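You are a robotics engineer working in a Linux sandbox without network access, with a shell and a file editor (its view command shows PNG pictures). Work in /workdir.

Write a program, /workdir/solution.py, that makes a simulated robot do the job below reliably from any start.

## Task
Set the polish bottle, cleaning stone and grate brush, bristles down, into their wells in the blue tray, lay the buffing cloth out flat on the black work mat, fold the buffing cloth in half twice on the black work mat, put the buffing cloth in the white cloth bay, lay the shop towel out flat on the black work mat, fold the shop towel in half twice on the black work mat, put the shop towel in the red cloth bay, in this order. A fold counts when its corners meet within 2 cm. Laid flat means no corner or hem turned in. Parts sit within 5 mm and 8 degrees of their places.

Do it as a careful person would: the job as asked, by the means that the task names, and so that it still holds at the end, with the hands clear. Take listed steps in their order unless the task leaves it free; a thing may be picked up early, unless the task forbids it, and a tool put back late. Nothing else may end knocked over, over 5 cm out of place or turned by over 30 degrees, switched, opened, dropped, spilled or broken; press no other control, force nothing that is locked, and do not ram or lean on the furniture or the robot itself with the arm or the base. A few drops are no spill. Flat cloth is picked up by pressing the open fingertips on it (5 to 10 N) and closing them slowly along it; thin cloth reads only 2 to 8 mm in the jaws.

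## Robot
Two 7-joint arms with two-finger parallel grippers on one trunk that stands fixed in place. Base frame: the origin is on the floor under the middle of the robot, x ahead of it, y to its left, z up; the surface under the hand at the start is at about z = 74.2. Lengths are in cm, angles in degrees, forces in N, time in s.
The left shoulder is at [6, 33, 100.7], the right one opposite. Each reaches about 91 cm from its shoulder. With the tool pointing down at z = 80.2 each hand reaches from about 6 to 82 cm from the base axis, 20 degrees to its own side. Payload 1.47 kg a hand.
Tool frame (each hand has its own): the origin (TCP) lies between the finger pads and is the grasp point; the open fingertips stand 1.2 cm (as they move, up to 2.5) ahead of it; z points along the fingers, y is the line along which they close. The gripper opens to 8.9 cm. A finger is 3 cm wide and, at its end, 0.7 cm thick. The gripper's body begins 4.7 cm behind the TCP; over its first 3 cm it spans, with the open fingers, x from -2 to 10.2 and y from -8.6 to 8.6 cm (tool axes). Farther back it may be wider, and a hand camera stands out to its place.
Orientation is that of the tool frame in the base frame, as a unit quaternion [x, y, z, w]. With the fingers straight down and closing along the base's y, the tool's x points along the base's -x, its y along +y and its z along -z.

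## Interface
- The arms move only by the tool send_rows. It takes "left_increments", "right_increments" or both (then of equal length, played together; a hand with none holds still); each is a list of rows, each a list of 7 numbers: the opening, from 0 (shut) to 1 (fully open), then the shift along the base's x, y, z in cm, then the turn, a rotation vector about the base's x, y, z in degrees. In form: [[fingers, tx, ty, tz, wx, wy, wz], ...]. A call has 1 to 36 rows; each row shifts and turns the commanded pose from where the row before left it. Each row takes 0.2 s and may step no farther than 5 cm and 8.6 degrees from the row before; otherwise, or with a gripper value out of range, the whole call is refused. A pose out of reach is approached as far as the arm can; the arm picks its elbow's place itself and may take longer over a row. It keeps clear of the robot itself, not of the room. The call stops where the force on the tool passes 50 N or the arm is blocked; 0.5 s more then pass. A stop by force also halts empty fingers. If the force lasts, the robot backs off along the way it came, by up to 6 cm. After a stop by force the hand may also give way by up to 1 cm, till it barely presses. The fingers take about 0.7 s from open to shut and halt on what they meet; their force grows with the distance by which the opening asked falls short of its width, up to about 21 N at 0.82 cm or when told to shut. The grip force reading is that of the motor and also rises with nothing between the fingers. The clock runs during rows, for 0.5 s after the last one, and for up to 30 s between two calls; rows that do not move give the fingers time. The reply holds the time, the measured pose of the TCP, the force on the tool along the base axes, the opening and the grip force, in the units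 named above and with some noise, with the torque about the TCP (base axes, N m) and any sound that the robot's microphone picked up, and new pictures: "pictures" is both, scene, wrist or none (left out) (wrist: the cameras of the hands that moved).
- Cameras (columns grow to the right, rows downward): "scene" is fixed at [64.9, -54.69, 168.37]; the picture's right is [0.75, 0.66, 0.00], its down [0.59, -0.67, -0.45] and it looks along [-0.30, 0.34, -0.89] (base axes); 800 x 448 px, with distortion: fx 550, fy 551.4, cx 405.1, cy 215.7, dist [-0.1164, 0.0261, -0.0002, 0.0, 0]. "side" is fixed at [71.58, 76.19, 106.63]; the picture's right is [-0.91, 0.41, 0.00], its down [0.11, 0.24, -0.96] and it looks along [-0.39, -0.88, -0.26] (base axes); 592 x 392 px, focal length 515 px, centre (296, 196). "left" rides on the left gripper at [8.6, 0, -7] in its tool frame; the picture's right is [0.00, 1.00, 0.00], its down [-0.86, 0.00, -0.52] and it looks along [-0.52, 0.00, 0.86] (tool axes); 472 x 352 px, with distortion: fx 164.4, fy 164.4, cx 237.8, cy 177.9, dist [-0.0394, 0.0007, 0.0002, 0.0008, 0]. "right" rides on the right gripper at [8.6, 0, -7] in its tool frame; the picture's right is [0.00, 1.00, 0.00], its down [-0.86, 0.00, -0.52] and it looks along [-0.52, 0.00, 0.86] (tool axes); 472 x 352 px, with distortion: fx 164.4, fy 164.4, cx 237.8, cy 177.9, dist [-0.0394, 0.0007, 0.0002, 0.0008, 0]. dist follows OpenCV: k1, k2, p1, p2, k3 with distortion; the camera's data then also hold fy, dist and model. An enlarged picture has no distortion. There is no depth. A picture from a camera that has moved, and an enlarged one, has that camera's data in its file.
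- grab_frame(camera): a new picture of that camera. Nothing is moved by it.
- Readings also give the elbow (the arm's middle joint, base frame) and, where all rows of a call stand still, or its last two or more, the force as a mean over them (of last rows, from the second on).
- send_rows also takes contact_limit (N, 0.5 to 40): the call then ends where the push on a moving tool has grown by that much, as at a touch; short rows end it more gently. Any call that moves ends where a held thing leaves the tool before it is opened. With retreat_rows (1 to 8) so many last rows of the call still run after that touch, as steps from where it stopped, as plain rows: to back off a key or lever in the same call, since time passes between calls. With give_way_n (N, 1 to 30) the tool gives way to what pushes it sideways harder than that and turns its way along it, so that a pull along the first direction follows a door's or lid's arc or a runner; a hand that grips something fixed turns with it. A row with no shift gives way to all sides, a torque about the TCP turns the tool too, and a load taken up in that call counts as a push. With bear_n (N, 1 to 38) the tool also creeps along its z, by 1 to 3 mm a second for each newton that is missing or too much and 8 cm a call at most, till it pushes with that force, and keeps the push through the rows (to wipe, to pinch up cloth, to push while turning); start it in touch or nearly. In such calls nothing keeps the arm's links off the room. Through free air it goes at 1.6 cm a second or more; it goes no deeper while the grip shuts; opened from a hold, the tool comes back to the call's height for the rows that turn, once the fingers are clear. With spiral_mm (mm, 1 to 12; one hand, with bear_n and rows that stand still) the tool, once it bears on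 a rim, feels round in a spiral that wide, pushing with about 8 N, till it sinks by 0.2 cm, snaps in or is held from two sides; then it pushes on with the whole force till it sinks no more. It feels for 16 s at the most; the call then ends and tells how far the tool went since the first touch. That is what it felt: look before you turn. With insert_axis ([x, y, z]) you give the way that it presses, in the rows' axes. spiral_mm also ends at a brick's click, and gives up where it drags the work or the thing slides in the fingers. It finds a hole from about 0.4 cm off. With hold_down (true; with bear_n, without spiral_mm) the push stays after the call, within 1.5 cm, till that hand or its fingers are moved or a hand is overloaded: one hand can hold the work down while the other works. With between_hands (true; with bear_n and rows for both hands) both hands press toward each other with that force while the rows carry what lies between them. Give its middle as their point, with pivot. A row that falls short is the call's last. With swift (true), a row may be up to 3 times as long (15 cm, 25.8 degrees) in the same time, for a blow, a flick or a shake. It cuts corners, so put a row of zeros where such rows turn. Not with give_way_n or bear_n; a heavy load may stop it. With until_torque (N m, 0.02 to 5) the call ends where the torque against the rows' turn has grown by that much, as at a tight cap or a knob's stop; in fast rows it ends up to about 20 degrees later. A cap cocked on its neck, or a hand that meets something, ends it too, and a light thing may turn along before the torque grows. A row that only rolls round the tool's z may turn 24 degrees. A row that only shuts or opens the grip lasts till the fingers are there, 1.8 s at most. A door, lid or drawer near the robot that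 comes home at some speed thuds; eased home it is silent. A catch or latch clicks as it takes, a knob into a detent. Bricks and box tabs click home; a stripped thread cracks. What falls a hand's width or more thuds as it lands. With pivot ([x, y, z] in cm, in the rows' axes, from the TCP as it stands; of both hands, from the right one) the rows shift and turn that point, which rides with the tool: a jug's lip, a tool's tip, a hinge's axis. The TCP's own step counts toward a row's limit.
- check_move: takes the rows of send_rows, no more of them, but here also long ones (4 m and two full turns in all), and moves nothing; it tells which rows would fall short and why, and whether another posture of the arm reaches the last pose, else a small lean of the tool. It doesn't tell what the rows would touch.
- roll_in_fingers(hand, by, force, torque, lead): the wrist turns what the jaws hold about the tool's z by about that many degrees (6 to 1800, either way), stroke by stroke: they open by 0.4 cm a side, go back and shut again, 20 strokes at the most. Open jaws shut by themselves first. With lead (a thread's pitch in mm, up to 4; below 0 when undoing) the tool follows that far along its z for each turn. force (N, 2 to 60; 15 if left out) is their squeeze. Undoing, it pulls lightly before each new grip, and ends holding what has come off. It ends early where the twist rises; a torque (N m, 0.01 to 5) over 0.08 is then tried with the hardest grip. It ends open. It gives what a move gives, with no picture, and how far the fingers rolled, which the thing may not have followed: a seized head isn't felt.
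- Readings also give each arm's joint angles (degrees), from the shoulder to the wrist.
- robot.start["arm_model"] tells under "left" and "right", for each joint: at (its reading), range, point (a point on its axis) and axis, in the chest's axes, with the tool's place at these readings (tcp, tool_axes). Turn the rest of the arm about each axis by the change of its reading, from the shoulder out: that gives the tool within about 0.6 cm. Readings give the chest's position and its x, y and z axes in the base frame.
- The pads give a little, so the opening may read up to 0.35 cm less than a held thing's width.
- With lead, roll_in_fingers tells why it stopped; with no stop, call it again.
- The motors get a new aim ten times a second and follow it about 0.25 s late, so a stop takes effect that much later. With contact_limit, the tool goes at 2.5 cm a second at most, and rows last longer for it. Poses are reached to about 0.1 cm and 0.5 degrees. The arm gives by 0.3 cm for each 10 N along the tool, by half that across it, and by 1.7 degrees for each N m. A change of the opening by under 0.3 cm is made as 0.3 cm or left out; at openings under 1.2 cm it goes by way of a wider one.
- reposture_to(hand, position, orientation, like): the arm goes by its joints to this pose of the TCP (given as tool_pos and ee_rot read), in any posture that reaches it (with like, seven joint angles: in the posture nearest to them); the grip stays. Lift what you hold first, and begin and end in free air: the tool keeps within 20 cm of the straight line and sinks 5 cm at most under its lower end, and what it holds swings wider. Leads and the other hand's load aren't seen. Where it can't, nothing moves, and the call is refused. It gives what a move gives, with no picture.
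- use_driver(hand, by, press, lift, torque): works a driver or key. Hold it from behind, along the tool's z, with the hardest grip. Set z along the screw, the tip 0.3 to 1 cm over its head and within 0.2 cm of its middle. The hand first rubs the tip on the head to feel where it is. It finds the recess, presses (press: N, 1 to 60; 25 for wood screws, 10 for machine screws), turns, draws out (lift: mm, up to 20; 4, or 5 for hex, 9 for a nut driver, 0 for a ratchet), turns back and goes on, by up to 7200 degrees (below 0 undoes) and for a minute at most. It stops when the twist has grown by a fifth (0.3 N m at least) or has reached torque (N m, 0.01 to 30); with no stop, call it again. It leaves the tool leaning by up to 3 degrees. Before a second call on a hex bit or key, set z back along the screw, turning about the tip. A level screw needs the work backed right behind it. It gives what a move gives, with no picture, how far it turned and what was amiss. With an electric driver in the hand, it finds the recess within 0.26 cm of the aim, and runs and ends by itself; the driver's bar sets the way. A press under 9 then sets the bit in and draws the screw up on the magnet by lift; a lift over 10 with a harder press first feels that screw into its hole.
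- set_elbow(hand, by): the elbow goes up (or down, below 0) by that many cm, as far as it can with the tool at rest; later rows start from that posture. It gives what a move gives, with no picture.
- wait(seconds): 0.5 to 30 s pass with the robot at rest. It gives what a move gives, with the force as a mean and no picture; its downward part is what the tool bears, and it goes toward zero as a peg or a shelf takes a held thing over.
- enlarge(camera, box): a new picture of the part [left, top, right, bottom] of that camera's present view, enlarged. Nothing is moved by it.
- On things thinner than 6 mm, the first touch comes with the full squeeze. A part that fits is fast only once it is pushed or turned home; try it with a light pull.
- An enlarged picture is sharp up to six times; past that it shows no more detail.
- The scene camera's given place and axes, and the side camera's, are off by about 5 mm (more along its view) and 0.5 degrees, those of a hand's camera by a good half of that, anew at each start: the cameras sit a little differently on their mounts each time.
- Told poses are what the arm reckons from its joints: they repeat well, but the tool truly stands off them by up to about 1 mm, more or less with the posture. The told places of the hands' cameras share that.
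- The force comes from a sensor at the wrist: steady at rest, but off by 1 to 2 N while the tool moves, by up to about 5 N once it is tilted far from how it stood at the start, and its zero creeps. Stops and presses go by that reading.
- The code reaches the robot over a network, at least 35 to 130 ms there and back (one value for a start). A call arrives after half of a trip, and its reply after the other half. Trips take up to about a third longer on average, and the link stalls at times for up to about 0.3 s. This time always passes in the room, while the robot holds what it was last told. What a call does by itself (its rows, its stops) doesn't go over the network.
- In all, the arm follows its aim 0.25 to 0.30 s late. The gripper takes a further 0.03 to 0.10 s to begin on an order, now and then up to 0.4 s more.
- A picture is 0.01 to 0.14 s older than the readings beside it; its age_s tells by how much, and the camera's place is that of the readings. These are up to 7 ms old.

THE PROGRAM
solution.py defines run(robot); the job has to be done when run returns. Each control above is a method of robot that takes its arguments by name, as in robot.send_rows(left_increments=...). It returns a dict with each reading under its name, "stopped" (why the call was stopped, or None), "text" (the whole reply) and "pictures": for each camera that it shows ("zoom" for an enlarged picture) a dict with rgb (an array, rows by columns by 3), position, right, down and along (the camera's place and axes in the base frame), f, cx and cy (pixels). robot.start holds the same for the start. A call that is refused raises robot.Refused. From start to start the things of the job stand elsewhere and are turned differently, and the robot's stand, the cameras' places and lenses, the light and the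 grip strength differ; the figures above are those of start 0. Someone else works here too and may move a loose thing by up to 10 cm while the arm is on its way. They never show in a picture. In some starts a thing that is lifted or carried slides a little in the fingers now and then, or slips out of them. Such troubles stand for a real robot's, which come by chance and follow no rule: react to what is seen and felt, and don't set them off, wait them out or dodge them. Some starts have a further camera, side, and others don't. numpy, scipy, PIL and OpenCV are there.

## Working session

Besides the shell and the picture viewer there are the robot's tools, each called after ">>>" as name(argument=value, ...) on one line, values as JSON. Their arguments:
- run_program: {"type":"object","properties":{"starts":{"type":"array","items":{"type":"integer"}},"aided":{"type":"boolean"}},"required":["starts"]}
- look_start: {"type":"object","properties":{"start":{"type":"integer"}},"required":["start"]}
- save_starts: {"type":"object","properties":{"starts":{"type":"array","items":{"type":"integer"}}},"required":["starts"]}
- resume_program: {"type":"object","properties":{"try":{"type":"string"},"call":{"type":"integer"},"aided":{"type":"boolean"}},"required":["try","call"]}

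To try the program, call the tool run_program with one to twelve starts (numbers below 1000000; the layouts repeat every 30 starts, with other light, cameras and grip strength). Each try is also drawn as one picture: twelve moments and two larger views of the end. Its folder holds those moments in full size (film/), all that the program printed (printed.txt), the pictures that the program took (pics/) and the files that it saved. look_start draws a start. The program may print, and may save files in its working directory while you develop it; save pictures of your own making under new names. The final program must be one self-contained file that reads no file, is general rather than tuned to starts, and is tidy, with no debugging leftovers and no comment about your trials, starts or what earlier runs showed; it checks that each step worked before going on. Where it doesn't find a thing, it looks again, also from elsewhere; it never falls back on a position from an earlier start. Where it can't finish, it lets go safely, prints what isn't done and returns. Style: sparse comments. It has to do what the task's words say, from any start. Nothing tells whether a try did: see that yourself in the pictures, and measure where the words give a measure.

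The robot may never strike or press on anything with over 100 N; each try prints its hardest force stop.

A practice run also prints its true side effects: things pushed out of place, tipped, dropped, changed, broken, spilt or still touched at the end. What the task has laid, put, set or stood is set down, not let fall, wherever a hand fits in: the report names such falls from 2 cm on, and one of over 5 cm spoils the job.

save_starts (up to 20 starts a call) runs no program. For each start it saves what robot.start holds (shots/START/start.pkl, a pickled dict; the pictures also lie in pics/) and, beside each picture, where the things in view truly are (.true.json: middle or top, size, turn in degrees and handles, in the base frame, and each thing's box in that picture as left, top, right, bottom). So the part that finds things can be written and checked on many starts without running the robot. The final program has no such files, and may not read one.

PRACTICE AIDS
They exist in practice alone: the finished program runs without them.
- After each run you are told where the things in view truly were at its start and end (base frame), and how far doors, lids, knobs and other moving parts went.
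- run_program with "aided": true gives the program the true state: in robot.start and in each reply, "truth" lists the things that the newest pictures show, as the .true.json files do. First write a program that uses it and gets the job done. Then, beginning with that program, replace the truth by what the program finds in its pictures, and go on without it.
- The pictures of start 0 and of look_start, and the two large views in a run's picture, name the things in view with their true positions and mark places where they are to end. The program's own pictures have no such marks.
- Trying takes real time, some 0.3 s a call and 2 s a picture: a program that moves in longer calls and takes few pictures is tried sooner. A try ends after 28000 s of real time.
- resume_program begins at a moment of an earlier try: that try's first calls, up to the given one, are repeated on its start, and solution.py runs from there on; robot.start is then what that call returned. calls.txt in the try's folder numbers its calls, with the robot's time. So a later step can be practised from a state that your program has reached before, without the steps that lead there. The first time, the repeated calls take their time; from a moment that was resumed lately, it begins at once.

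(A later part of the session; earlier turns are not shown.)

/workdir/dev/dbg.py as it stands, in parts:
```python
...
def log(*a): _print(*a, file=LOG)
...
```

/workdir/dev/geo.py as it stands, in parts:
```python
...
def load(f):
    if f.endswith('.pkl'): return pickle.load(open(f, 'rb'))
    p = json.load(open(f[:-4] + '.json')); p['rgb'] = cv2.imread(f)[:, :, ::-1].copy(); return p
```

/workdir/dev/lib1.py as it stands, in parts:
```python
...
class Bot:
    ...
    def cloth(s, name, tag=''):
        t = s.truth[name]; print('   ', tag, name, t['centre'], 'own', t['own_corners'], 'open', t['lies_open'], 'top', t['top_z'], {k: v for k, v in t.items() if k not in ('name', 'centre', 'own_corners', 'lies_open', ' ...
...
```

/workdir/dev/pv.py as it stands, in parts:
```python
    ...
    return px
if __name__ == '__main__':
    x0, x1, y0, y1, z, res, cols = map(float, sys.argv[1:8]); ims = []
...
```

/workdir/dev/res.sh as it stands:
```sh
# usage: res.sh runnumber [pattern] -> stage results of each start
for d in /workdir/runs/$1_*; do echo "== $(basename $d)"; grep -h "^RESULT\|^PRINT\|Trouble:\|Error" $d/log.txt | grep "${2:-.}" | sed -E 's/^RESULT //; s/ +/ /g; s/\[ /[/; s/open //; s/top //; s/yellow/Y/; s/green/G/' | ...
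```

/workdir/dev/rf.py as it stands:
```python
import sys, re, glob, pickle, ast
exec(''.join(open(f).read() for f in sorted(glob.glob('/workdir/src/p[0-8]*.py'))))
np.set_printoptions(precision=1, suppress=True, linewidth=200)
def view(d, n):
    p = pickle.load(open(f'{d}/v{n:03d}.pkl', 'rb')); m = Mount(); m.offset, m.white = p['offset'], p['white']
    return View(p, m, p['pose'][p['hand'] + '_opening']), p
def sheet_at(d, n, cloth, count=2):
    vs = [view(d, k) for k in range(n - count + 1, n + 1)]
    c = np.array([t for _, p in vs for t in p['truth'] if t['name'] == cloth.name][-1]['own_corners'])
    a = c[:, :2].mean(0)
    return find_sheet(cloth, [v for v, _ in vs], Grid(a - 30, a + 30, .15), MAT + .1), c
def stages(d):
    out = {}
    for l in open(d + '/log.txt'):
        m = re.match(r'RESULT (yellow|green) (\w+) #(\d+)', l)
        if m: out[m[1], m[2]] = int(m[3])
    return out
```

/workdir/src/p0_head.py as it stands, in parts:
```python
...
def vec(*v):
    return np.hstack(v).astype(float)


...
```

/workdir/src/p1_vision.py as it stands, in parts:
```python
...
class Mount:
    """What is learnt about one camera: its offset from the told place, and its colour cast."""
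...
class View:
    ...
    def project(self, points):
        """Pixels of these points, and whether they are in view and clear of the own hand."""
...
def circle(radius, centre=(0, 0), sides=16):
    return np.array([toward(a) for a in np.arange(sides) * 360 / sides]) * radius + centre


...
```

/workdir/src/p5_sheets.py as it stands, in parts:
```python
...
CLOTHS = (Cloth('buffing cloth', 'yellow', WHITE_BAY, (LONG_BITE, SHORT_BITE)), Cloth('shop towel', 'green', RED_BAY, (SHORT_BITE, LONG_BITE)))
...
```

```bash
cd /workdir; cat > dev/rr.sh <<'F'
# compact per-stage results
cd /workdir; sh dev/res.sh $1 | grep -v "seen\| spread #\| flat #\|tospread\|tofetch\|variant\|misses" | sed -E 's/c0 \[[^]]*\] //; s/ rel//; s/ hook (right|left|land|scooped) op ([0-9.]+) ([0-9.]+) gf.*/\1 \2\/\3/; s/ behind/b/' | awk '/^(right|left|land|scooped|b )/ {printf "%s ", $0; next} {print}' | sed -E 's/right ([0-9.]+)\/[0-9.]+ /R\1 /; s/left [0-9.]+\/([0-9.]+) /L\1 /; s/land [0-9.\/]+ //; s/scooped ([0-9.]+)\/[0-9.]+ /S\1 /; s/b ([0-9.]+) [0-9]+ /b\1 /' | cut -c1-${2:-140}
F
sh dev/rr.sh 097; grep -c leant runs/097*/log.txt | grep -v ":0"
```

```text
== 097_start0
Y fold1 #126 [-1.9,1.0,1.0] [0.5,0.9,1.2] max 2.4
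R0.26 b0.0 L0.26 Y fold2 #160 [[3.4,-0.5,1.6],[1.2,0.6,0.0],[-0.2,0.4,0.9]] max 3.8 xy 3.7
S0.26 Y bay #180 [[1.3,5.7,1.4],[-1.9,3.6,0.0],[-1.8,2.0,1.2]] max 6.0 xy 5.8
Y square #189 [[0.2,5.0,1.5],[-3.1,3.0,0.0],[-2.1,1.6,0.8]] max 5.2 xy 5.0
G fold1 #249 [-0.4,0.0,1.2] [-0.4,-0.2,1.1] max 1.3
R0.35 b0.0 L0.16 PRINT shop towel: there is no room for both hands on the cloth
PRINT shop towel: there is no room for both hands on the cloth
PRINT shop towel: there is no room for both hands on the cloth
PRINT shop towel: there is no room for both hands on the cloth
PRINT shop towel: there is no room for both hands on the cloth
PRINT shop towel: there is no room for both hands on the cloth
== 097_start1
PRINT grate brush: stopped in row 15 (right hand): the held thing left the tool; the commanded pose is now the measured one
PRINT grate brush: stopped in row 3 (right hand): the held thing left the tool; the commanded pose is now the measured one
Y fold1 #150 [0.0,0.2,1.2] [0.5,-0.3,1.2] max 1.3
R0.35 b0.0 L0.62 Y fold2 #183 [[0.5,-0.2,1.4],[0.2,0.7,1.2],[0.2,-0.5,0.2]] max 1.6 xy 1.2
S0.31 Y bay #205 [[2.1,2.4,1.3],[0.8,2.5,1.3],[0.4,1.6,1.4]] max 3.4 xy 3.2
Y square #214 [[0.7,1.6,1.4],[0.3,2.4,1.0],[0.2,1.0,0.5]] max 2.6 xy 2.4
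G fold1 #315 [-0.6,0.6,1.3] [0.5,0.4,1.1] max 1.6
R0.31 b0.0 L0.27 G fold2 #346 [[-0.3,-0.5,0.5],[-0.8,0.1,0.0],[0.5,0.2,0.4]] max 1.4 xy 1.3
S0.43 G bay #364 [[-2.4,-0.6,0.6],[-0.7,-1.0,0.4],[-0.1,-1.0,0.2]] max 2.5 xy 2.5
G square #373 [[-0.6,0.6,0.5],[1.0,0.2,0.7],[1.0,-0.4,0.6]] max 1.9 xy 1.9
== 097_start10
Y fold1 #124 [-0.1,0.1,1.2] [0.5,-0.2,1.2] max 1.3
R0.4 b0.0 L0.68 Y fold2 #157 [[0.4,-2.1,1.5],[-0.4,-0.5,1.2],[0.5,-0.1,0.3]] max 2.6 xy 2.1
S0.29 Y bay #176 [[3.6,1.7,1.5],[1.6,1.4,1.4],[0.8,0.6,0.6]] max 4.3 xy 4.0
Y square #185 [[1.7,1.3,1.3],[0.5,0.9,1.2],[0.3,0.4,0.3]] max 2.5 xy 2.1
G fold1 #245 [-0.2,0.3,1.4] [-0.1,0.6,1.2] max 1.4
R1.08 b0.0 L0.29 G fold2 #278 [[8.5,-11.2,2.7],[-0.1,0.1,1.2],[-0.4,0.4,0.4]] max 14.8 xy 14.6
S0.48 G bay #295 [[-12.6,-8.9,2.5],[-0.3,-1.7,1.3],[0.3,-0.8,1.0]] max 15.6 xy 15.4
G square #304 [[-11.2,-8.6,2.2],[0.9,-0.7,1.9],[1.1,-0.7,1.7]] max 14.6 xy 14.6
== 097_start13
Y fold1 #130 [-0.5,0.3,1.2] [0.1,-0.3,1.1] max 1.3
R0.36 b0.0 L0.2 Y fold2 #162 [[0.6,-0.3,1.4],[-0.6,0.0,1.0],[0.0,-0.3,0.1]] max 1.6 xy 1.2
S0.33 Y bay #180 [[2.3,1.9,1.3],[0.6,1.9,1.4],[0.3,1.5,1.1]] max 3.3 xy 3.0
Y square #189 [[0.4,0.8,1.4],[-0.7,1.0,1.5],[-0.4,0.9,0.4]] max 1.9 xy 1.2
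G fold1 #286 [-1.0,0.6,1.2] [0.4,0.5,1.2] max 1.7
R0.4 b0.0 L0.26 G fold2 #319 [[0.4,0.2,0.6],[-0.5,0.7,0.1],[0.1,0.2,0.1]] max 1.1 xy 1.0
S0.4 G bay #338 [[-1.9,-1.2,0.6],[0.2,-1.2,0.4],[0.1,-0.2,0.7]] max 2.3 xy 2.2
G square #347 [[-0.2,-0.1,0.7],[1.0,-0.4,0.3],[0.6,0.1,0.3]] max 1.3 xy 1.2
== 097_start14
Y fold1 #121 [0.0,0.5,1.3] [0.0,0.1,1.1] max 1.4
R0.4 b0.0 L0.2 Y fold2 #152 [[0.2,-0.4,1.2],[-0.1,0.1,0.9],[0.1,-0.6,0.1]] max 1.3 xy 0.7
S0.33 Y bay #173 [[2.4,1.5,0.9],[0.7,1.9,1.1],[0.2,1.3,0.5]] max 3.0 xy 2.8
Y square #182 [[0.3,0.4,1.1],[-1.0,1.1,1.1],[-1.1,0.9,0.3]] max 1.8 xy 1.5
G fold1 #246 [-0.4,-0.1,1.0] [-0.1,0.1,1.2] max 1.2
R0.33 b0.0 L0.23 G fold2 #279 [[0.4,-0.1,0.6],[0.1,0.8,0.0],[-0.3,-0.1,0.1]] max 1.1 xy 1.0
S0.36 G bay #299 [[-2.2,-1.2,0.6],[0.2,-1.2,0.4],[0.2,-0.4,0.7]] max 2.6 xy 2.5
G square #309 [[-0.4,-0.1,0.6],[1.1,-0.6,0.3],[0.6,-0.1,0.3]] max 1.6 xy 1.6
== 097_start16
PRINT cleaning stone: stopped in row 8 (right hand): the held thing left the tool; the commanded pose is now the measured one
Y fold1 #138 [-0.6,0.5,1.2] [0.4,-0.3,1.1] max 1.4
R0.4 b0.0 L0.21 Y fold2 #169 [[-0.4,-0.5,1.6],[-0.5,0.3,0.8],[0.1,-0.6,0.1]] max 1.7 xy 1.1
S0.36 Y bay #189 [[2.6,1.3,1.2],[1.1,1.9,0.9],[0.6,1.1,0.4]] max 3.1 xy 2.9
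Y square #198 [[0.5,0.2,1.2],[-0.7,0.8,1.0],[-0.1,1.0,0.0]] max 1.6 xy 1.3
G fold1 #272 [-0.6,0.0,1.2] [-0.5,-0.1,1.1] max 1.3
R0.84 b0.0 L0.29 G fold2 #303 [[0.6,-1.1,0.7],[-0.8,0.2,0.3],[-0.7,-0.4,0.2]] max 2.0 xy 1.9
S0.44 G bay #321 [[-2.5,-1.4,0.6],[-0.5,-0.7,0.3],[-0.2,-0.1,0.3]] max 2.9 xy 2.9
G square #330 [[-0.8,0.1,0.9],[1.0,0.1,0.4],[1.1,0.5,0.3]] max 2.0 xy 1.9
== 097_start19
Y fold1 #123 [-0.2,0.3,1.2] [0.3,-0.2,1.2] max 1.3
R0.41 b0.0 L0.2 Y fold2 #155 [[0.2,-0.1,1.5],[-0.4,0.7,0.8],[0.1,-0.4,0.1]] max 1.5 xy 1.2
S0.41 Y bay #174 [[2.7,0.3,1.4],[1.4,0.0,1.2],[0.5,1.5,0.5]] max 3.1 xy 2.7
Y square #183 [[1.0,-0.7,1.3],[0.5,-0.4,0.8],[0.1,1.4,0.3]] max 2.5 xy 2.3
G fold1 #275 [-0.6,0.4,1.4] [0.0,0.2,1.1] max 1.6
R0.99 b0.0 L0.28 G fold2 #307 [[0.9,-2.0,0.8],[-0.5,0.5,0.7],[-0.2,-0.1,0.5]] max 2.9 xy 2.9
S0.36 G bay #325 [[-4.7,-0.9,0.7],[-1.3,-0.5,0.8],[-1.2,0.4,0.9]] max 4.8 xy 4.8
G square #334 [[-3.0,0.3,0.5],[0.2,0.6,1.6],[0.2,0.8,1.1]] max 3.4 xy 3.2
== 097_start26
PRINT cleaning stone: stopped in row 10 (right hand): the held thing left the tool; the commanded pose is now the measured one
Y fold1 #145 [-0.4,0.3,1.2] [0.5,-0.3,1.2] max 1.3
R0.35 b0.0 L0.38 Y fold2 #180 [[-0.3,-0.2,1.5],[-0.4,1.3,0.8],[0.0,-0.6,0.1]] max 2.1 xy 1.9
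S0.91 Y bay #199 [[2.5,-0.6,1.1],[0.6,0.0,0.7],[0.3,3.2,0.3]] max 4.5 xy 4.4
PRINT buffing cloth: stopped in row 5 (right hand): the arm was blocked (forearm on something outside); the commanded pose is now the measur
PRINT buffing cloth: stopped in row 2 (right hand): the arm was blocked; the commanded pose is now the measured one
PRINT buffing cloth: stopped in row 3 (right hand): the arm was blocked (forearm on something outside); the commanded pose is now the measur
Y square #212 [[0.6,-1.7,1.0],[-0.5,-0.8,1.3],[-0.5,2.8,0.7]] max 4.6 xy 4.6
G fold1 #273 [-0.7,0.2,1.2] [0.0,0.2,1.1] max 1.4
R1.08 b0.0 L0.28 G fold2 #304 [[9.8,-10.7,2.7],[-0.6,0.0,0.9],[-0.1,0.0,0.3]] max 15.0 xy 14.9
S0.63 G bay #322 [[-12.9,-9.7,2.2],[-1.5,-0.4,0.8],[-0.8,0.2,0.2]] max 16.3 xy 16.1
G square #331 [[-11.3,-9.3,2.4],[0.6,0.5,1.2],[1.1,0.9,0.4]] max 16.2 xy 16.1
== 097_start3
PRINT grate brush: the fingers met something on the way down
Y fold1 #159 [-0.2,0.2,1.2] [0.1,-0.3,1.1] max 1.2
R0.36 b0.0 L0.24 Y fold2 #190 [[0.2,-2.9,1.6],[-0.3,0.2,1.0],[-0.1,-0.6,0.1]] max 3.3 xy 3.1
S0.32 Y bay #207 [[3.5,1.8,1.7],[1.0,1.4,1.5],[0.3,0.8,0.6]] max 4.3 xy 3.9
Y square #216 [[1.1,0.6,1.6],[-0.1,0.4,1.5],[-0.1,0.6,0.2]] max 2.0 xy 1.3
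G fold1 #284 [-0.5,0.2,1.3] [-0.1,0.1,1.1] max 1.4
R1.08 b0.0 L0.28 G fold2 #319 [[10.5,-10.4,3.5],[0.1,0.4,0.9],[-0.4,-0.1,0.5]] max 15.3 xy 15.0
S0.48 G bay #336 [[-11.8,-10.4,2.3],[-0.3,-1.9,0.8],[0.0,-0.8,0.9]] max 15.9 xy 15.7
G square #345 [[-10.1,-10.2,1.8],[1.4,-0.9,1.2],[1.4,0.0,0.2]] max 15.5 xy 15.4
== 097_start4
Y fold1 #125 [-0.2,0.7,1.4] [-0.1,0.2,1.2] max 1.6
R0.32 b0.0 L0.21 Y fold2 #163 [[0.8,-3.7,1.9],[-0.4,-1.1,0.5],[-1.1,-1.3,0.8]] max 4.2 xy 3.8
S1.12 PRINT buffing cloth: the cloth is not where it was
PRINT buffing cloth: a hand fell short of its place
PRINT buffing cloth: a hand fell short of its place
PRINT buffing cloth: a hand fell short of its place
PRINT buffing cloth: a hand fell short of its place
PRINT buffing cloth: a hand fell short of its place
== 097_start8
Y fold1 #134 [-0.2,0.3,1.2] [0.4,-0.1,1.1] max 1.3
R0.39 b0.0 L0.75 Y fold2 #170 [[0.3,-0.6,1.5],[-0.1,-0.1,0.9],[0.4,-0.3,0.1]] max 1.6 xy 0.7
S0.39 Y bay #189 [[2.3,1.4,1.0],[1.0,1.6,0.9],[0.4,1.5,0.2]] max 2.9 xy 2.7
Y square #198 [[0.8,0.6,1.1],[0.3,1.0,0.9],[-0.2,1.1,0.3]] max 1.5 xy 1.1
G fold1 #256 [-0.8,0.2,1.3] [0.0,0.8,1.1] max 1.5
R1.09 b0.0 L0.31 G fold2 #288 [[1.2,-0.8,0.6],[-0.5,0.5,0.4],[-0.6,0.5,0.3]] max 2.2 xy 2.2
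S0.47 G bay #305 [[-2.8,-1.0,0.6],[-0.6,-0.1,0.5],[-0.1,0.2,0.6]] max 3.0 xy 3.0
G square #314 [[-1.0,0.4,0.6],[0.8,0.8,0.5],[0.9,0.8,0.4]] max 2.0 xy 1.9
== 097_start9
Y fold1 #119 [-0.1,0.1,1.2] [0.1,-0.2,1.2] max 1.2
R0.39 b0.0 L0.21 Y fold2 #152 [[-0.4,-0.7,1.4],[-0.5,0.0,1.1],[0.1,-0.4,0.2]] max 1.6 xy 0.8
S0.36 Y bay #169 [[2.2,1.7,1.3],[1.0,1.9,1.4],[0.3,1.2,0.5]] max 3.1 xy 2.8
Y square #178 [[0.8,0.6,1.3],[0.2,1.4,1.4],[-0.1,1.0,0.4]] max 2.0 xy 1.4
G fold1 #250 [-0.1,-0.1,1.1] [-0.3,0.1,1.1] max 1.1
R0.88 b0.0 L0.31 G fold2 #281 [[0.3,-1.0,0.6],[-0.4,0.5,0.2],[-0.5,-0.1,0.1]] max 1.7 xy 1.7
S0.44 G bay #298 [[-2.5,-1.9,0.6],[-0.7,-1.3,0.5],[-0.5,-0.3,0.6]] max 3.2 xy 3.1
G square #307 [[-0.7,-0.2,0.7],[1.2,-0.3,0.4],[1.3,0.5,0.4]] max 2.1 xy 2.1
runs/097_start26/log.txt:3
```

```bash
cd /workdir; f=""; for s in 10 26 3 8 19 16 9 1 13 14 0; do n=$(grep -B2 "hook right" runs/097_start$s/log.txt | grep -o "#[0-9]* zoom" | tr -dc '0-9\n' | tail -1); f="$f runs/097_start$s/v$n.pkl"; grep -B1 "hook right" runs/097_start$s/log.txt | tail -2 | tr '\n' ' ' | sed -E 's/ d \[.*hook right//; s/ +/ /g' | cut -c1-120;  grep -B12 "hook right" runs/097_start$s/log.txt | grep "bear_n" | tail -1 | sed -E 's/.*\} //; s/ ey.*//'; done; python3 - $f <<'F'
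import sys, pickle, cv2, numpy as np
ims = []
for f in sys.argv[1:]:
    im = pickle.load(open(f, 'rb'))['rgb'][170:350, 160:340, ::-1]; im = cv2.resize(im, None, fx=2, fy=2, interpolation=cv2.INTER_CUBIC); im = np.uint8(np.clip(im * 1.7, 0, 255))
    cv2.putText(im, f.split('/')[1][4:], (4, 14), 0, .5, (0, 255, 255), 1); ims.append(im)
ims.append(ims[0] * 0)
cv2.imwrite('view/m.png', np.vstack([np.hstack(ims[i:i + 4]) for i in (0, 4, 8)]))
F
```

```text
 true [[38.1,13.8,74.3],[38.2,-11.1,75.6],[37.7,-10.3,74.9],[37.9,14.3,75.4]] op 1.08 2.4 gf 27.7 
r [ 39.26 -11.02  76.84] F[-1.3, -3.8, 6.3] op 1.23 gf 9.0
 true [[28.1,13.7,74.3],[29.1,-11.0,75.6],[28.3,-10.9,75.0],[28.0,13.8,75.4]] op 1.08 2.45 gf 25.8 
r [ 29.82 -11.46  76.84] F[-0.5, -3.9, 7.1] op 1.15 gf 15.8
 true [[40.8,13.5,74.3],[42.6,-11.1,75.6],[41.0,-11.9,75.3],[40.6,13.5,75.4]] op 1.08 2.44 gf 28.0 
r [ 43.17 -11.7   76.88] F[-0.4, -4.6, 6.7] op 1.16 gf 17.0
 true [[33.7,3.1,74.3],[34.9,-21.6,76.0],[33.8,-21.0,77.2],[33.5,3.6,75.4]] op 1.09 2.39 gf 13.3 
r [ 35.64 -21.62  76.88] F[0.4, -3.8, 5.1] op 1.12 gf 13.5
 true [[28.3,9.4,74.3],[29.4,-15.9,75.6],[28.6,-15.6,77.2],[28.2,9.6,75.4]] op 0.99 2.44 gf 24.3 
r [ 30.22 -15.94  76.8 ] F[-0.9, -3.7, 5.1] op 1.12 gf 12.7
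 true [[27.4,14.1,74.3],[28.1,-11.4,76.1],[26.9,-10.8,76.9],[26.9,13.9,75.4]] op 0.84 2.43 gf 27.6 
r [ 28.67 -11.22  76.91] F[0.2, -1.4, 3.5] op 1.04 gf 11.0
 true [[33.4,18.9,74.3],[34.3,-6.2,76.4],[33.3,-5.8,77.0],[33.1,18.9,75.4]] op 0.88 2.44 gf 23.9 
r [34.7  -6.22 76.86] F[0.0, -1.8, 3.2] op 0.99 gf 15.2
 true [[28.6,14.6,74.3],[30.1,-10.6,76.3],[28.9,-10.5,77.0],[29.1,14.9,75.4]] op 0.31 2.38 gf 25.4 
r [ 30.62 -10.8   76.87] F[-0.2, -4.5, 6.5] op 0.97 gf 5.6
 true [[36.0,4.5,74.3],[37.7,-20.7,76.3],[36.5,-20.5,77.3],[36.4,4.8,75.5]] op 0.4 2.44 gf 26.1 
r [ 38.11 -20.83  76.87] F[0.2, -1.6, 3.9] op 0.59 gf 2.9
 true [[36.5,8.9,74.3],[36.9,-16.4,76.2],[36.5,-16.3,76.9],[36.4,8.7,75.5]] op 0.33 2.44 gf 27.5 
r [ 37.82 -16.51  76.89] F[-1.1, -3.5, 5.9] op 0.96 gf 11.5
 true [[27.6,3.6,74.3],[30.2,-21.6,75.9],[28.4,-21.5,76.8],[27.2,3.4,75.4]] op 0.35 2.43 gf 21.6 
r [ 29.61 -21.57  76.82] F[-0.6, -2.1, 4.1] op 0.64 gf 1.0
```

View /workdir/view/m.png

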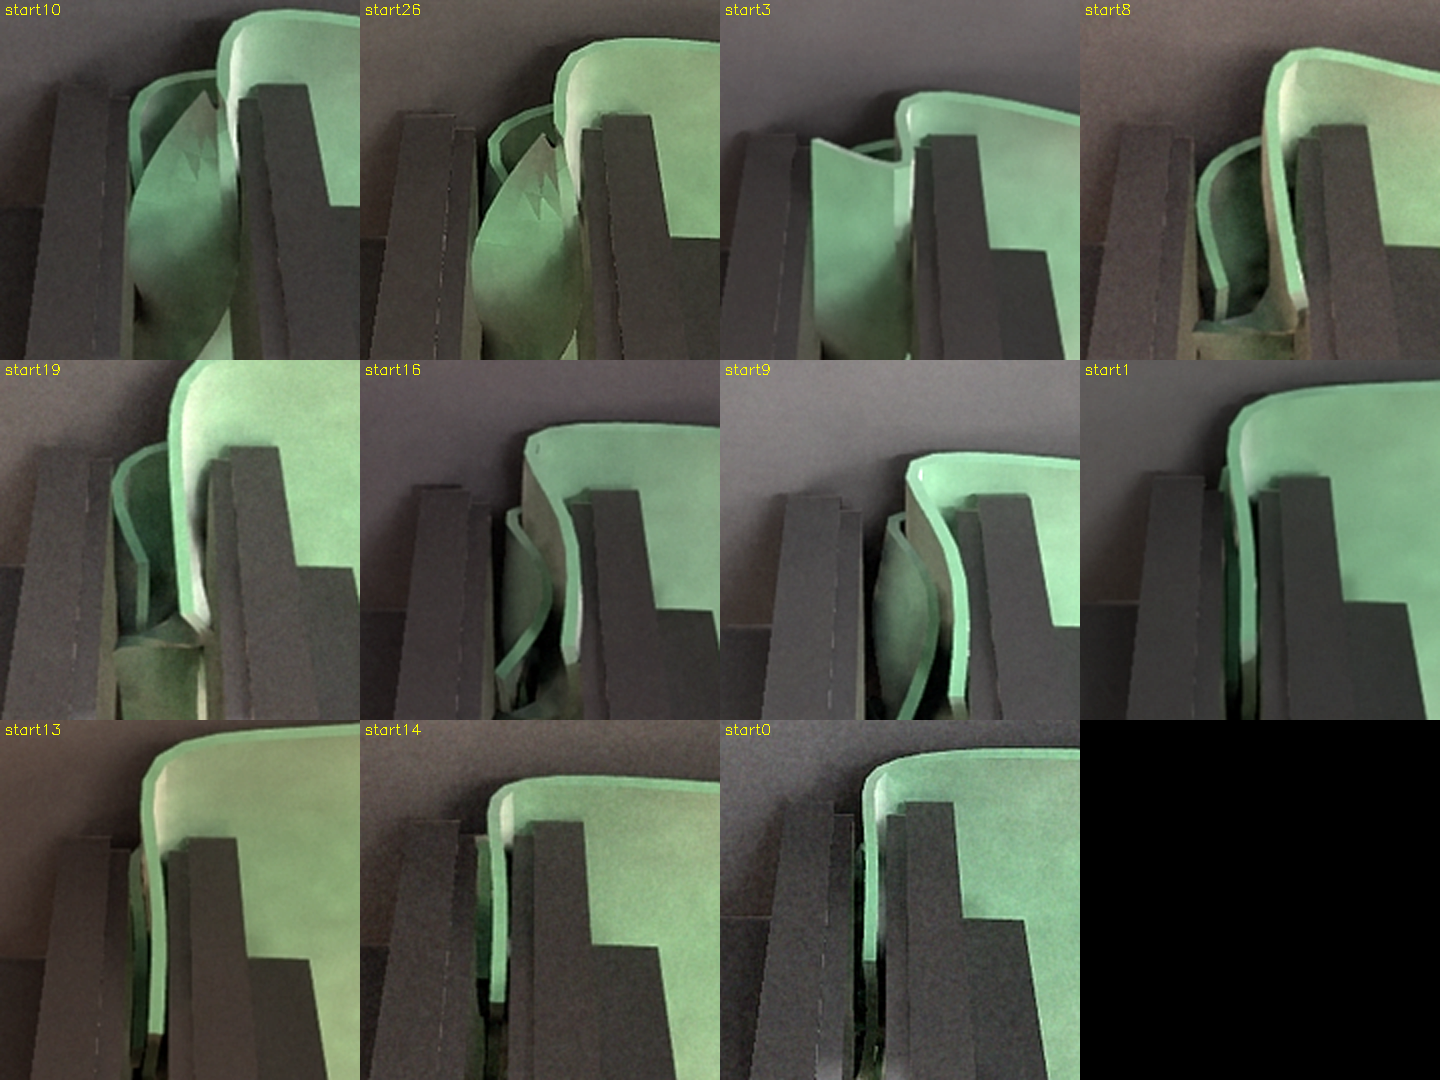

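```bash
cd /workdir; cat > dev/cl.py <<'F'
exec(open('/workdir/dev/rf.py').read())
def closes(runs, tint=None, what=None):
    for d in sorted(sum((glob.glob(f'/workdir/runs/{r}_*') for r in runs), [])):
        for l in open(d + '/log.txt'):
            m = re.match(r'CLOSE (\w+) (\w+) (\w+) (\d+) (\[[^]]*\]) (\[\[.*?\]\]) (\[\[.*?\]\])', l)
            if m and tint in (None, m[1]) and (what is None or m[2] in what):
                n = int(m[4]); p = pickle.load(open(f'{d}/v{n:03d}.pkl', 'rb')); w, q = view(d, n - 1)
                mt = Mount(); mt.offset, mt.white = p['offset'], p['white']; cloth = [c for c in CLOTHS if c.tint == m[1]][0]
                c = np.array([t for t in q['truth'] if t['name'] == cloth.name][0]['own_corners'])
                yield dict(name=f'{d[14:17]}_{d.split("start")[1]} {m[2]} {m[3][0]}', cloth=cloth, what=m[2], hand=m[3], view=View(p, mt), wide=w, true=c, spot=vec(eval(m[5])), outs=np.array(eval(m[6])), corners=np.array(eval(m[7])))
def sheet_of(ims, cols):
    ims = ims + [ims[0] * 0] * (-len(ims) % cols)
    cv2.imwrite('/workdir/view/m.png', np.vstack([np.hstack(ims[i:i + cols]) for i in range(0, len(ims), cols)]))
if __name__ == '__main__' and len(sys.argv) > 3:
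    ims = []
    for s in closes(sys.argv[1].split(','), sys.argv[2], sys.argv[3].split(',')):
        v = s['view']; im = np.uint8(np.clip(v.rgb * 190 / np.percentile(v.rgb, 97), 0, 255))[:, :, ::-1].copy()
        for k, uv in enumerate(v.project(s['true'])[0]): cv2.circle(im, tuple(int(x) for x in uv), 5, [(255, 0, 0), (0, 0, 255), (255, 0, 255), (255, 255, 0)][k], 1)
        im = cv2.resize(im[20:330, 70:402], (300, 280), interpolation=cv2.INTER_AREA); cv2.putText(im, s['name'], (4, 14), 0, .5, (0, 255, 255), 1); ims.append(im)
    sheet_of(ims, int(sys.argv[4]) if len(sys.argv) > 4 else 4)
F
python3 dev/cl.py 097 yellow fold2 4
```

```text
(no output)
```

View /workdir/view/m.png

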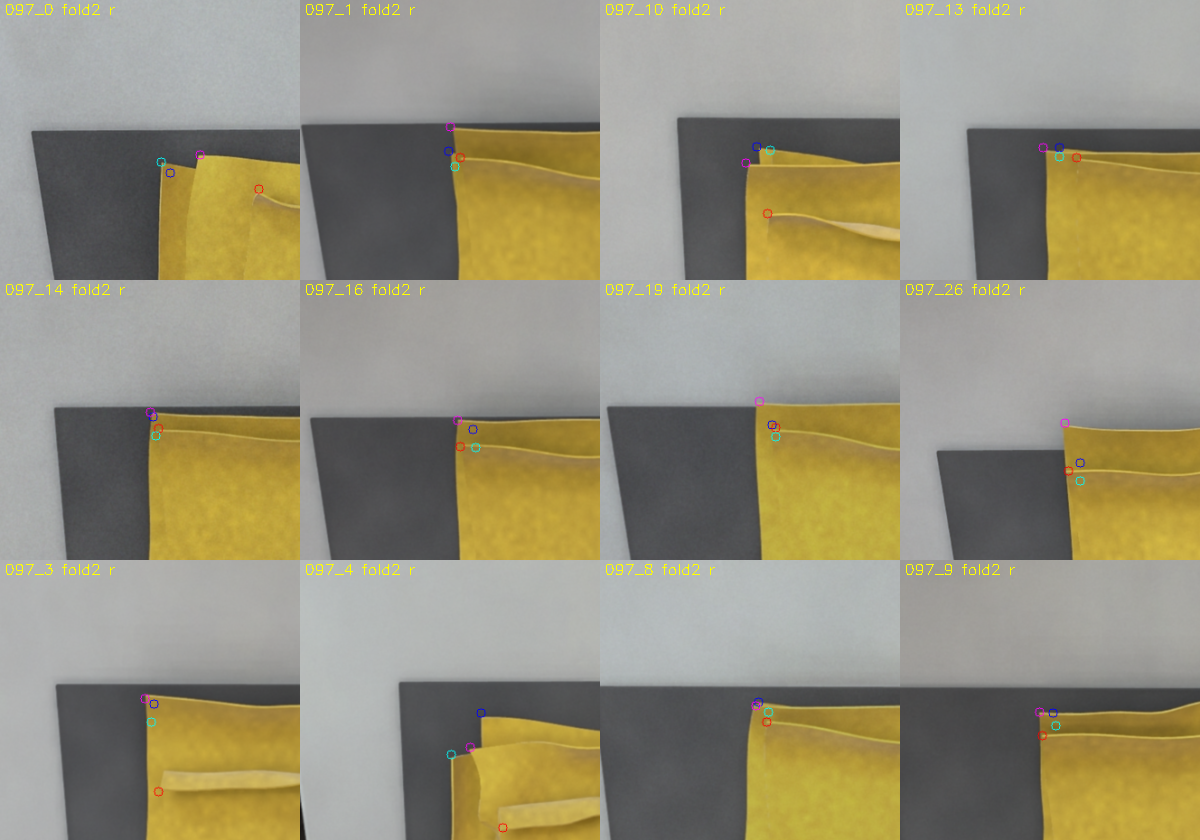

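```bash
cd /workdir; grep -l "RESULT.*hand.*rel" runs/*/log.txt | tail -12; for f in $(grep -l "RESULT.*hand.*rel" runs/*/log.txt | tail -7); do echo $f; grep "RESULT.*hand.*rel" $f | sed -E 's/RESULT //; s/ +/ /g; s/\[ /[/g' | cut -c1-150 | head -12; done
```

```text
runs/080_start0/log.txt
runs/081_start0/log.txt
runs/082_start0/log.txt
runs/083_start0/log.txt
runs/084_start0/log.txt
runs/085_start0/log.txt
runs/086_start28/log.txt
runs/087_start28/log.txt
runs/088_start0/log.txt
runs/089_start28/log.txt
runs/090_start0/log.txt
runs/091_start0/log.txt
runs/085_start0/log.txt
yellow fold2 #4 hand [40. -13.9 94.1] op 0.0 c0 [30.5 4.8 74.3] rel [[0.3,-0.3,1.4],[-0.1,0.5,1.0],[-0.2,-0.3,0.1]] max 1.5 xy 0.9
yellow under #10 hand [36.4 -6.6 77.8] op 4.51 c0 [30.5 4.8 74.3] rel [[0.3,-0.2,1.4],[-0.1,0.5,1.0],[-0.2,-0.3,0.1]] max 1.4 xy 0.8
yellow pinched #15 hand [36.3 -8. 76.9] op 0.38 c0 [30.5 4.8 74.3] rel [[0.1,-1.4,1.4],[-0.2,0.0,1.0],[-0.2,-0.2,0.2]] max 2.0 xy 1.4
yellow lift #18 hand [36.3 2. 93.3] op 0.32 c0 [30.4 0.4 77.9] rel [[0.1,2.9,2.7],[0.0,2.4,1.1],[0.6,1.6,0.4]] max 4.0 xy 2.9
yellow over #23 hand [40. -42.2 103.9] op 0.32 c0 [41.4 -48.7 88.6] rel [[-2.7,1.0,2.7],[-1.7,0.8,1.1],[-0.9,1.3,0.4]] max 3.9 xy 2.9
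yellow bay #29 hand [31.5 -45.2 92. ] op 2.4 c0 [25.6 -53.4 74.5] rel [[2.3,1.6,1.3],[0.8,1.5,1.2],[0.5,0.9,0.5]] max 3.1 xy 2.8
runs/086_start28/log.txt
green sweep #15 hand [37. -22.1 76.3] op 6.4 c0 [35.7 3.9 74.3] rel [[-0.2,-27.9,0.0],[-1.3,-27.7,0.5],[-0.3,0.1,1.2]] max 28.0 xy 28.0
green sweep #18 hand [37.1 -21.4 76.6] op 4.55 c0 [35.7 3.9 74.3] rel [[-0.2,-27.3,0.0],[-1.2,-27.4,0.5],[-0.5,-0.1,1.1]] max 27.4 xy 27.4
green sweep #21 hand [37.1 -20.8 76.7] op 3.17 c0 [35.7 3.9 74.3] rel [[-0.1,-26.0,0.0],[-1.1,-26.2,0.3],[-0.7,-0.3,1.1]] max 26.2 xy 26.2
green sweep #24 hand [37.1 -20.2 76.8] op 1.85 c0 [35.7 3.9 74.3] rel [[-0.1,-24.7,0.0],[-1.1,-24.8,0.2],[-0.7,-0.3,1.1]] max 24.8 xy 24.8
green sweep #27 hand [37.1 -19.7 76.8] op 0.99 c0 [35.7 3.9 74.3] rel [[-0.1,-23.8,0.0],[-1.0,-23.6,0.5],[-0.7,-0.3,1.2]] max 23.8 xy 23.8
green shut #32 hand [37.1 -19.6 76.9] op 0.69 c0 [35.7 3.9 74.3] rel [[-0.1,-23.9,0.0],[-1.0,-23.4,0.7],[-0.7,-0.3,1.2]] max 23.9 xy 23.9
runs/087_start28/log.txt
green left lop 0.89 #18 hand [36.8 -22.8 84. ] op 3.99 c0 [35.7 3.9 74.3] rel [[0.5,-28.0,0.2],[1.0,-28.1,1.0],[-0.2,-0.1,1.2]] max 28.1 xy 28.1
green right lop 0.89 #25 hand [36.9 -21.2 76.8] op 0.33 c0 [35.7 3.9 74.3] rel [[1.5,-25.1,1.7],[0.3,-25.1,2.6],[-0.3,-0.2,1.2]] max 25.2 xy 25.1
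green up lop 0.89 #28 hand [36.4 -20.2 79.8] op 0.33 c0 [35.7 3.9 74.3] rel [[1.1,-24.2,4.7],[-0.1,-24.0,5.4],[-0.3,-0.2,1.2]] max 24.7 xy 24.2
green fold2 #35 hand [41.8 -15.6 94. ] op 2.38 c0 [35.7 3.9 74.3] rel [[1.6,0.2,0.4],[1.6,1.8,0.0],[-0.4,-0.2,1.1]] max 3.0 xy 2.8
runs/088_start0/log.txt
yellow left lop 0.26 #22 hand [32.5 -21.8 84. ] op 4.0 c0 [31. 4.5 74.3] rel [[2.0,-27.7,0.0],[3.0,-28.9,2.0],[-0.2,-1.4,1.2]] max 29.1 xy 29.1
yellow right lop 0.26 #29 hand [32.6 -20.4 76.9] op 0.19 c0 [31. 4.5 74.3] rel [[2.7,-24.7,0.1],[2.4,-25.0,4.2],[-0.5,-1.6,1.2]] max 25.5 xy 25.1
yellow up lop 0.26 #32 hand [32. -19.3 79.8] op 0.19 c0 [31. 4.5 74.3] rel [[2.7,-23.9,3.3],[2.1,-23.8,6.9],[-0.5,-1.6,1.2]] max 24.9 xy 24.1
yellow fold2 #39 hand [40.1 -14.6 93.9] op 2.4 c0 [31. 4.5 74.3] rel [[3.2,-1.3,1.1],[3.0,3.2,-0.2],[-0.7,-1.8,1.1]] max 6.4 xy 6.2
runs/089_start28/log.txt
green right lop 0.00 #13 hand [37. -20.4 76.8] op 0.92 c0 [35.7 3.9 74.3] rel [[0.6,-24.5,1.4],[-0.1,-23.9,2.8],[-0.3,0.1,1.2]] max 24.6 xy 24.6
green left lop 0.23 #27 hand [36.4 -20.4 77.3] op 0.92 c0 [35.8 3.9 74.3] rel [[0.2,-24.5,1.8],[-0.9,-23.8,2.8],[0.2,0.0,1.2]] max 24.6 xy 24.5
green up lop 0.23 #30 hand [36.6 -19.3 80.3] op 0.92 c0 [35.8 3.9 74.3] rel [[0.4,-23.5,4.8],[-0.7,-22.8,5.9],[0.2,0.0,1.2]] max 24.0 xy 23.5
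green land lop 0.23 #33 hand [37.4 1.6 78.3] op 0.92 c0 [35.8 3.9 74.3] rel [[1.2,-2.8,2.9],[0.1,-1.9,3.8],[-0.2,0.0,0.7]] max 4.2 xy 3.1
green fold2 #39 hand [42. -15.8 94. ] op 2.44 c0 [35.8 3.9 74.3] rel [[0.6,-0.4,0.7],[-0.6,0.7,0.4],[-0.3,0.1,0.2]] max 1.7 xy 1.6
runs/090_start0/log.txt
yellow right lop 0.00 #13 hand [32.6 -19.5 76.8] op 0.26 c0 [30.5 4.8 74.3] rel [[0.6,-23.9,0.1],[-0.6,-23.8,2.9],[0.1,0.1,1.2]] max 24.0 xy 24.0
yellow left lop 0.93 #23 hand [32. -19.4 77.4] op 0.26 c0 [30.6 4.8 74.3] rel [[0.6,-24.2,0.3],[-1.0,-24.0,2.7],[0.7,-0.1,1.3]] max 24.2 xy 24.2
yellow up lop 0.26 #26 hand [32.1 -18.4 80.4] op 0.26 c0 [30.6 4.8 74.3] rel [[0.6,-23.2,3.3],[-0.7,-23.1,5.9],[0.7,-0.1,1.3]] max 23.9 xy 23.2
yellow land lop 0.26 #29 hand [32.6 2.2 78.3] op 0.26 c0 [30.6 4.8 74.3] rel [[0.9,-3.0,1.4],[-0.4,-2.3,3.7],[0.2,0.0,0.8]] max 4.4 xy 3.1
yellow fold2 #35 hand [40. -14.5 94. ] op 2.4 c0 [30.6 4.8 74.3] rel [[0.5,-0.5,1.5],[0.0,0.3,0.1],[0.0,0.0,0.0]] max 1.7 xy 0.9
runs/091_start0/log.txt
yellow fold2 #4 hand [40. -13.9 94.1] op 0.0 c0 [30.5 4.8 74.3] rel [[0.3,-0.3,1.4],[-0.1,0.5,1.0],[-0.2,-0.3,0.1]] max 1.5 xy 0.9
yellow bay #20 hand [31.5 -38.4 93. ] op 2.4 c0 [24.1 -52.3 74.5] rel [[2.5,1.4,1.3],[1.0,1.3,1.2],[0.6,0.9,0.6]] max 3.1 xy 2.9
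yellow sq1 #29 hand [31.5 -38.4 93. ] op 0.0 c0 [24.1 -52.3 74.5] rel [[1.0,0.4,1.3],[0.3,0.8,1.2],[0.2,0.6,0.4]] max 1.7 xy 1.1
yellow sq2 #37 hand [31.5 -38.2 93.1] op 0.0 c0 [24.1 -52.3 74.5] rel [[0.9,0.3,1.4],[0.2,0.7,1.2],[0.2,0.6,0.4]] max 1.7 xy 0.9
```

```bash
cd /workdir; ls; ls src dev; wc -l src/*; cat dev/mk.sh; cat dev/r6.py
```

```text
dev
pics
runs
shots
solution.py
src
start0
view
dev:
cl.py
dbg.py
e1.py
e10.py
e11.py
e12.py
e13.py
e14.py
e15.py
e16.py
e17.py
e18.py
e19.py
e2.py
e20.py
e21.py
e22.py
e23.py
e24.py
e25.py
e26.py
e27.py
e28.py
e29.py
e3.py
e4.py
e5.py
e6.py
e7.py
e8.py
e9.py
ey.py
geo.py
last.sh
lg.sh
lib0.py
lib1.py
mk.sh
mont.py
ms.sh
mt.py
ov.py
p6_092.py
p6_096.py
p6_hang.py
p6_old.py
pin.sh
pk.py
pv.py
q.sh
r1.py
r2.py
r3.py
r4.py
r5.py
r6.py
res.sh
rf.py
rr.sh
rs.sh
show.sh
states.py
summ.py
summ2.py
sv.py
t1.py
t2.py
t3.py
t4.py
t5.py
t6.py
t7.py
tw.py
vt.py
x1.py
x2.py
x3.py
x4.py
x5.py
x6.py
x7.py
x8.py
x9.py
y1.py
y2.py
y3.py
y4.py
y5.py
y6.py
y7.py
y8.py
y9.py
z1.py
z2.py
z3.py
z4.py
zm.sh
zs.sh
zz.sh

src:
p0_head.py
p1_vision.py
p2_things.py
p3_body.py
p4_parts.py
p5_sheets.py
p6_cloth.py
   44 src/p0_head.py
  270 src/p1_vision.py
   46 src/p2_things.py
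  144 src/p3_body.py
  335 src/p4_parts.py
   77 src/p5_sheets.py
  394 src/p6_cloth.py
 1310 total
cd /workdir; cat src/p[0-8]*.py dev/dbg.py "$@" > solution.py; python3 -m py_compile solution.py; rm -rf __pycache__
trace(Folder, 'crimp', 'true_up', 'square_up', 'lay_down', 'iron')
CL = [0]; LAST = ['']
def HOOK(b, what):
    if what.startswith('crimp'):
        zoom(b, 'right', (170, 130, 302, 230)); tr(b); log('RESULT   hook', what, true(CL[0])[1], TRUTH[CL[0].name]['top_z']); return
    if what == 'right': zoom(b, 'right', (170, 130, 302, 230))
    log('RESULT   hook', what, 'op', b.opening('right'), b.opening('left'), 'gf', b.now['right_gripper_force'])
NAMES = {'iron': 'spread', 'first fold': 'flat', 'second fold': 'fold1', 'true up': 'skew', 'put away': 'fold2', 'square up': 'bay', 'squared': 'square'}
def STEP(b, cloth, step, s):
    CL[0] = cloth; what = NAMES.get(step, 'to' + step); c = true(cloth); d = c[1:] - c[0]; J = lambda a: str(np.round(a, 1).tolist()).replace(' ', '')
    D = np.linalg.norm(c[:, None] - c, axis=-1); H = np.linalg.norm((c[:, None] - c)[..., :2], axis=-1)
    if what in ('fold2', 'bay', 'square'): line = f'c0 {J(c[0])} rel {J(d)} max {D.max():.1f} xy {H.max():.1f}'
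    elif what in ('fold1', 'skew'): line = f'{J(c[2] - c[1])} {J(c[3] - c[0])} max {max(D[1, 2], D[0, 3]):.1f}'
    else: line = f"open {TRUTH[cloth.name]['lies_open']} top {TRUTH[cloth.name]['top_z']} {J(c)}"
    log('RESULT', cloth.tint, what, '#%d' % CALLS[0], line); log('RESULT   seen', f'area {s.area:.0f} sides {s.sides.round(1)} gaps {s.gaps.round(1)}'); state(b)
    def shot(h, spot): b.close_up(h, spot); log('CLOSE', cloth.tint, what, h, CALLS[0], spot.round(2).tolist(), s.outs.round(3).tolist(), s.corners.round(2).tolist())
    if what == 'fold1':
        b.fly({h: (vec(max(s.corners[k][0], 30), s.corners[k][1] - 8.6, 92), y) for h, k, y in (('right', 0, -90), ('left', 3, 270))}, 90)
        shot('right', s.corners[0]); shot('left', s.corners[3])
    if what == 'fold2': b.park('left'); shot('right', s.corners[3])
    if what in ('bay', 'square'): shot('right', s.corners[(s.corners.sum(1) * np.sign(cloth.bay[0])).argmax()])
def run(robot):
    b = Folder(Spy(robot)); BENCH[0] = b; MOST[0] = 5
    v = int(abs(robot.start['right_tool_pos'][0] * 100 + robot.start['left_tool_pos'][1] * 100)) % len(VARIANTS); TUNE.update(VARIANTS[v]); log('RESULT variant', VARIANTS[v])
    try:
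        views = b.survey()
        for part in PARTS: b.stow(part, views)
        b.park('right'); b.calibrate_left(); state(b)
        for cloth in CLOTHS: b.pack(cloth)
    except Exception: print(traceback.format_exc()[-100:]); log(traceback.format_exc())
VARIANTS = [dict()]
```

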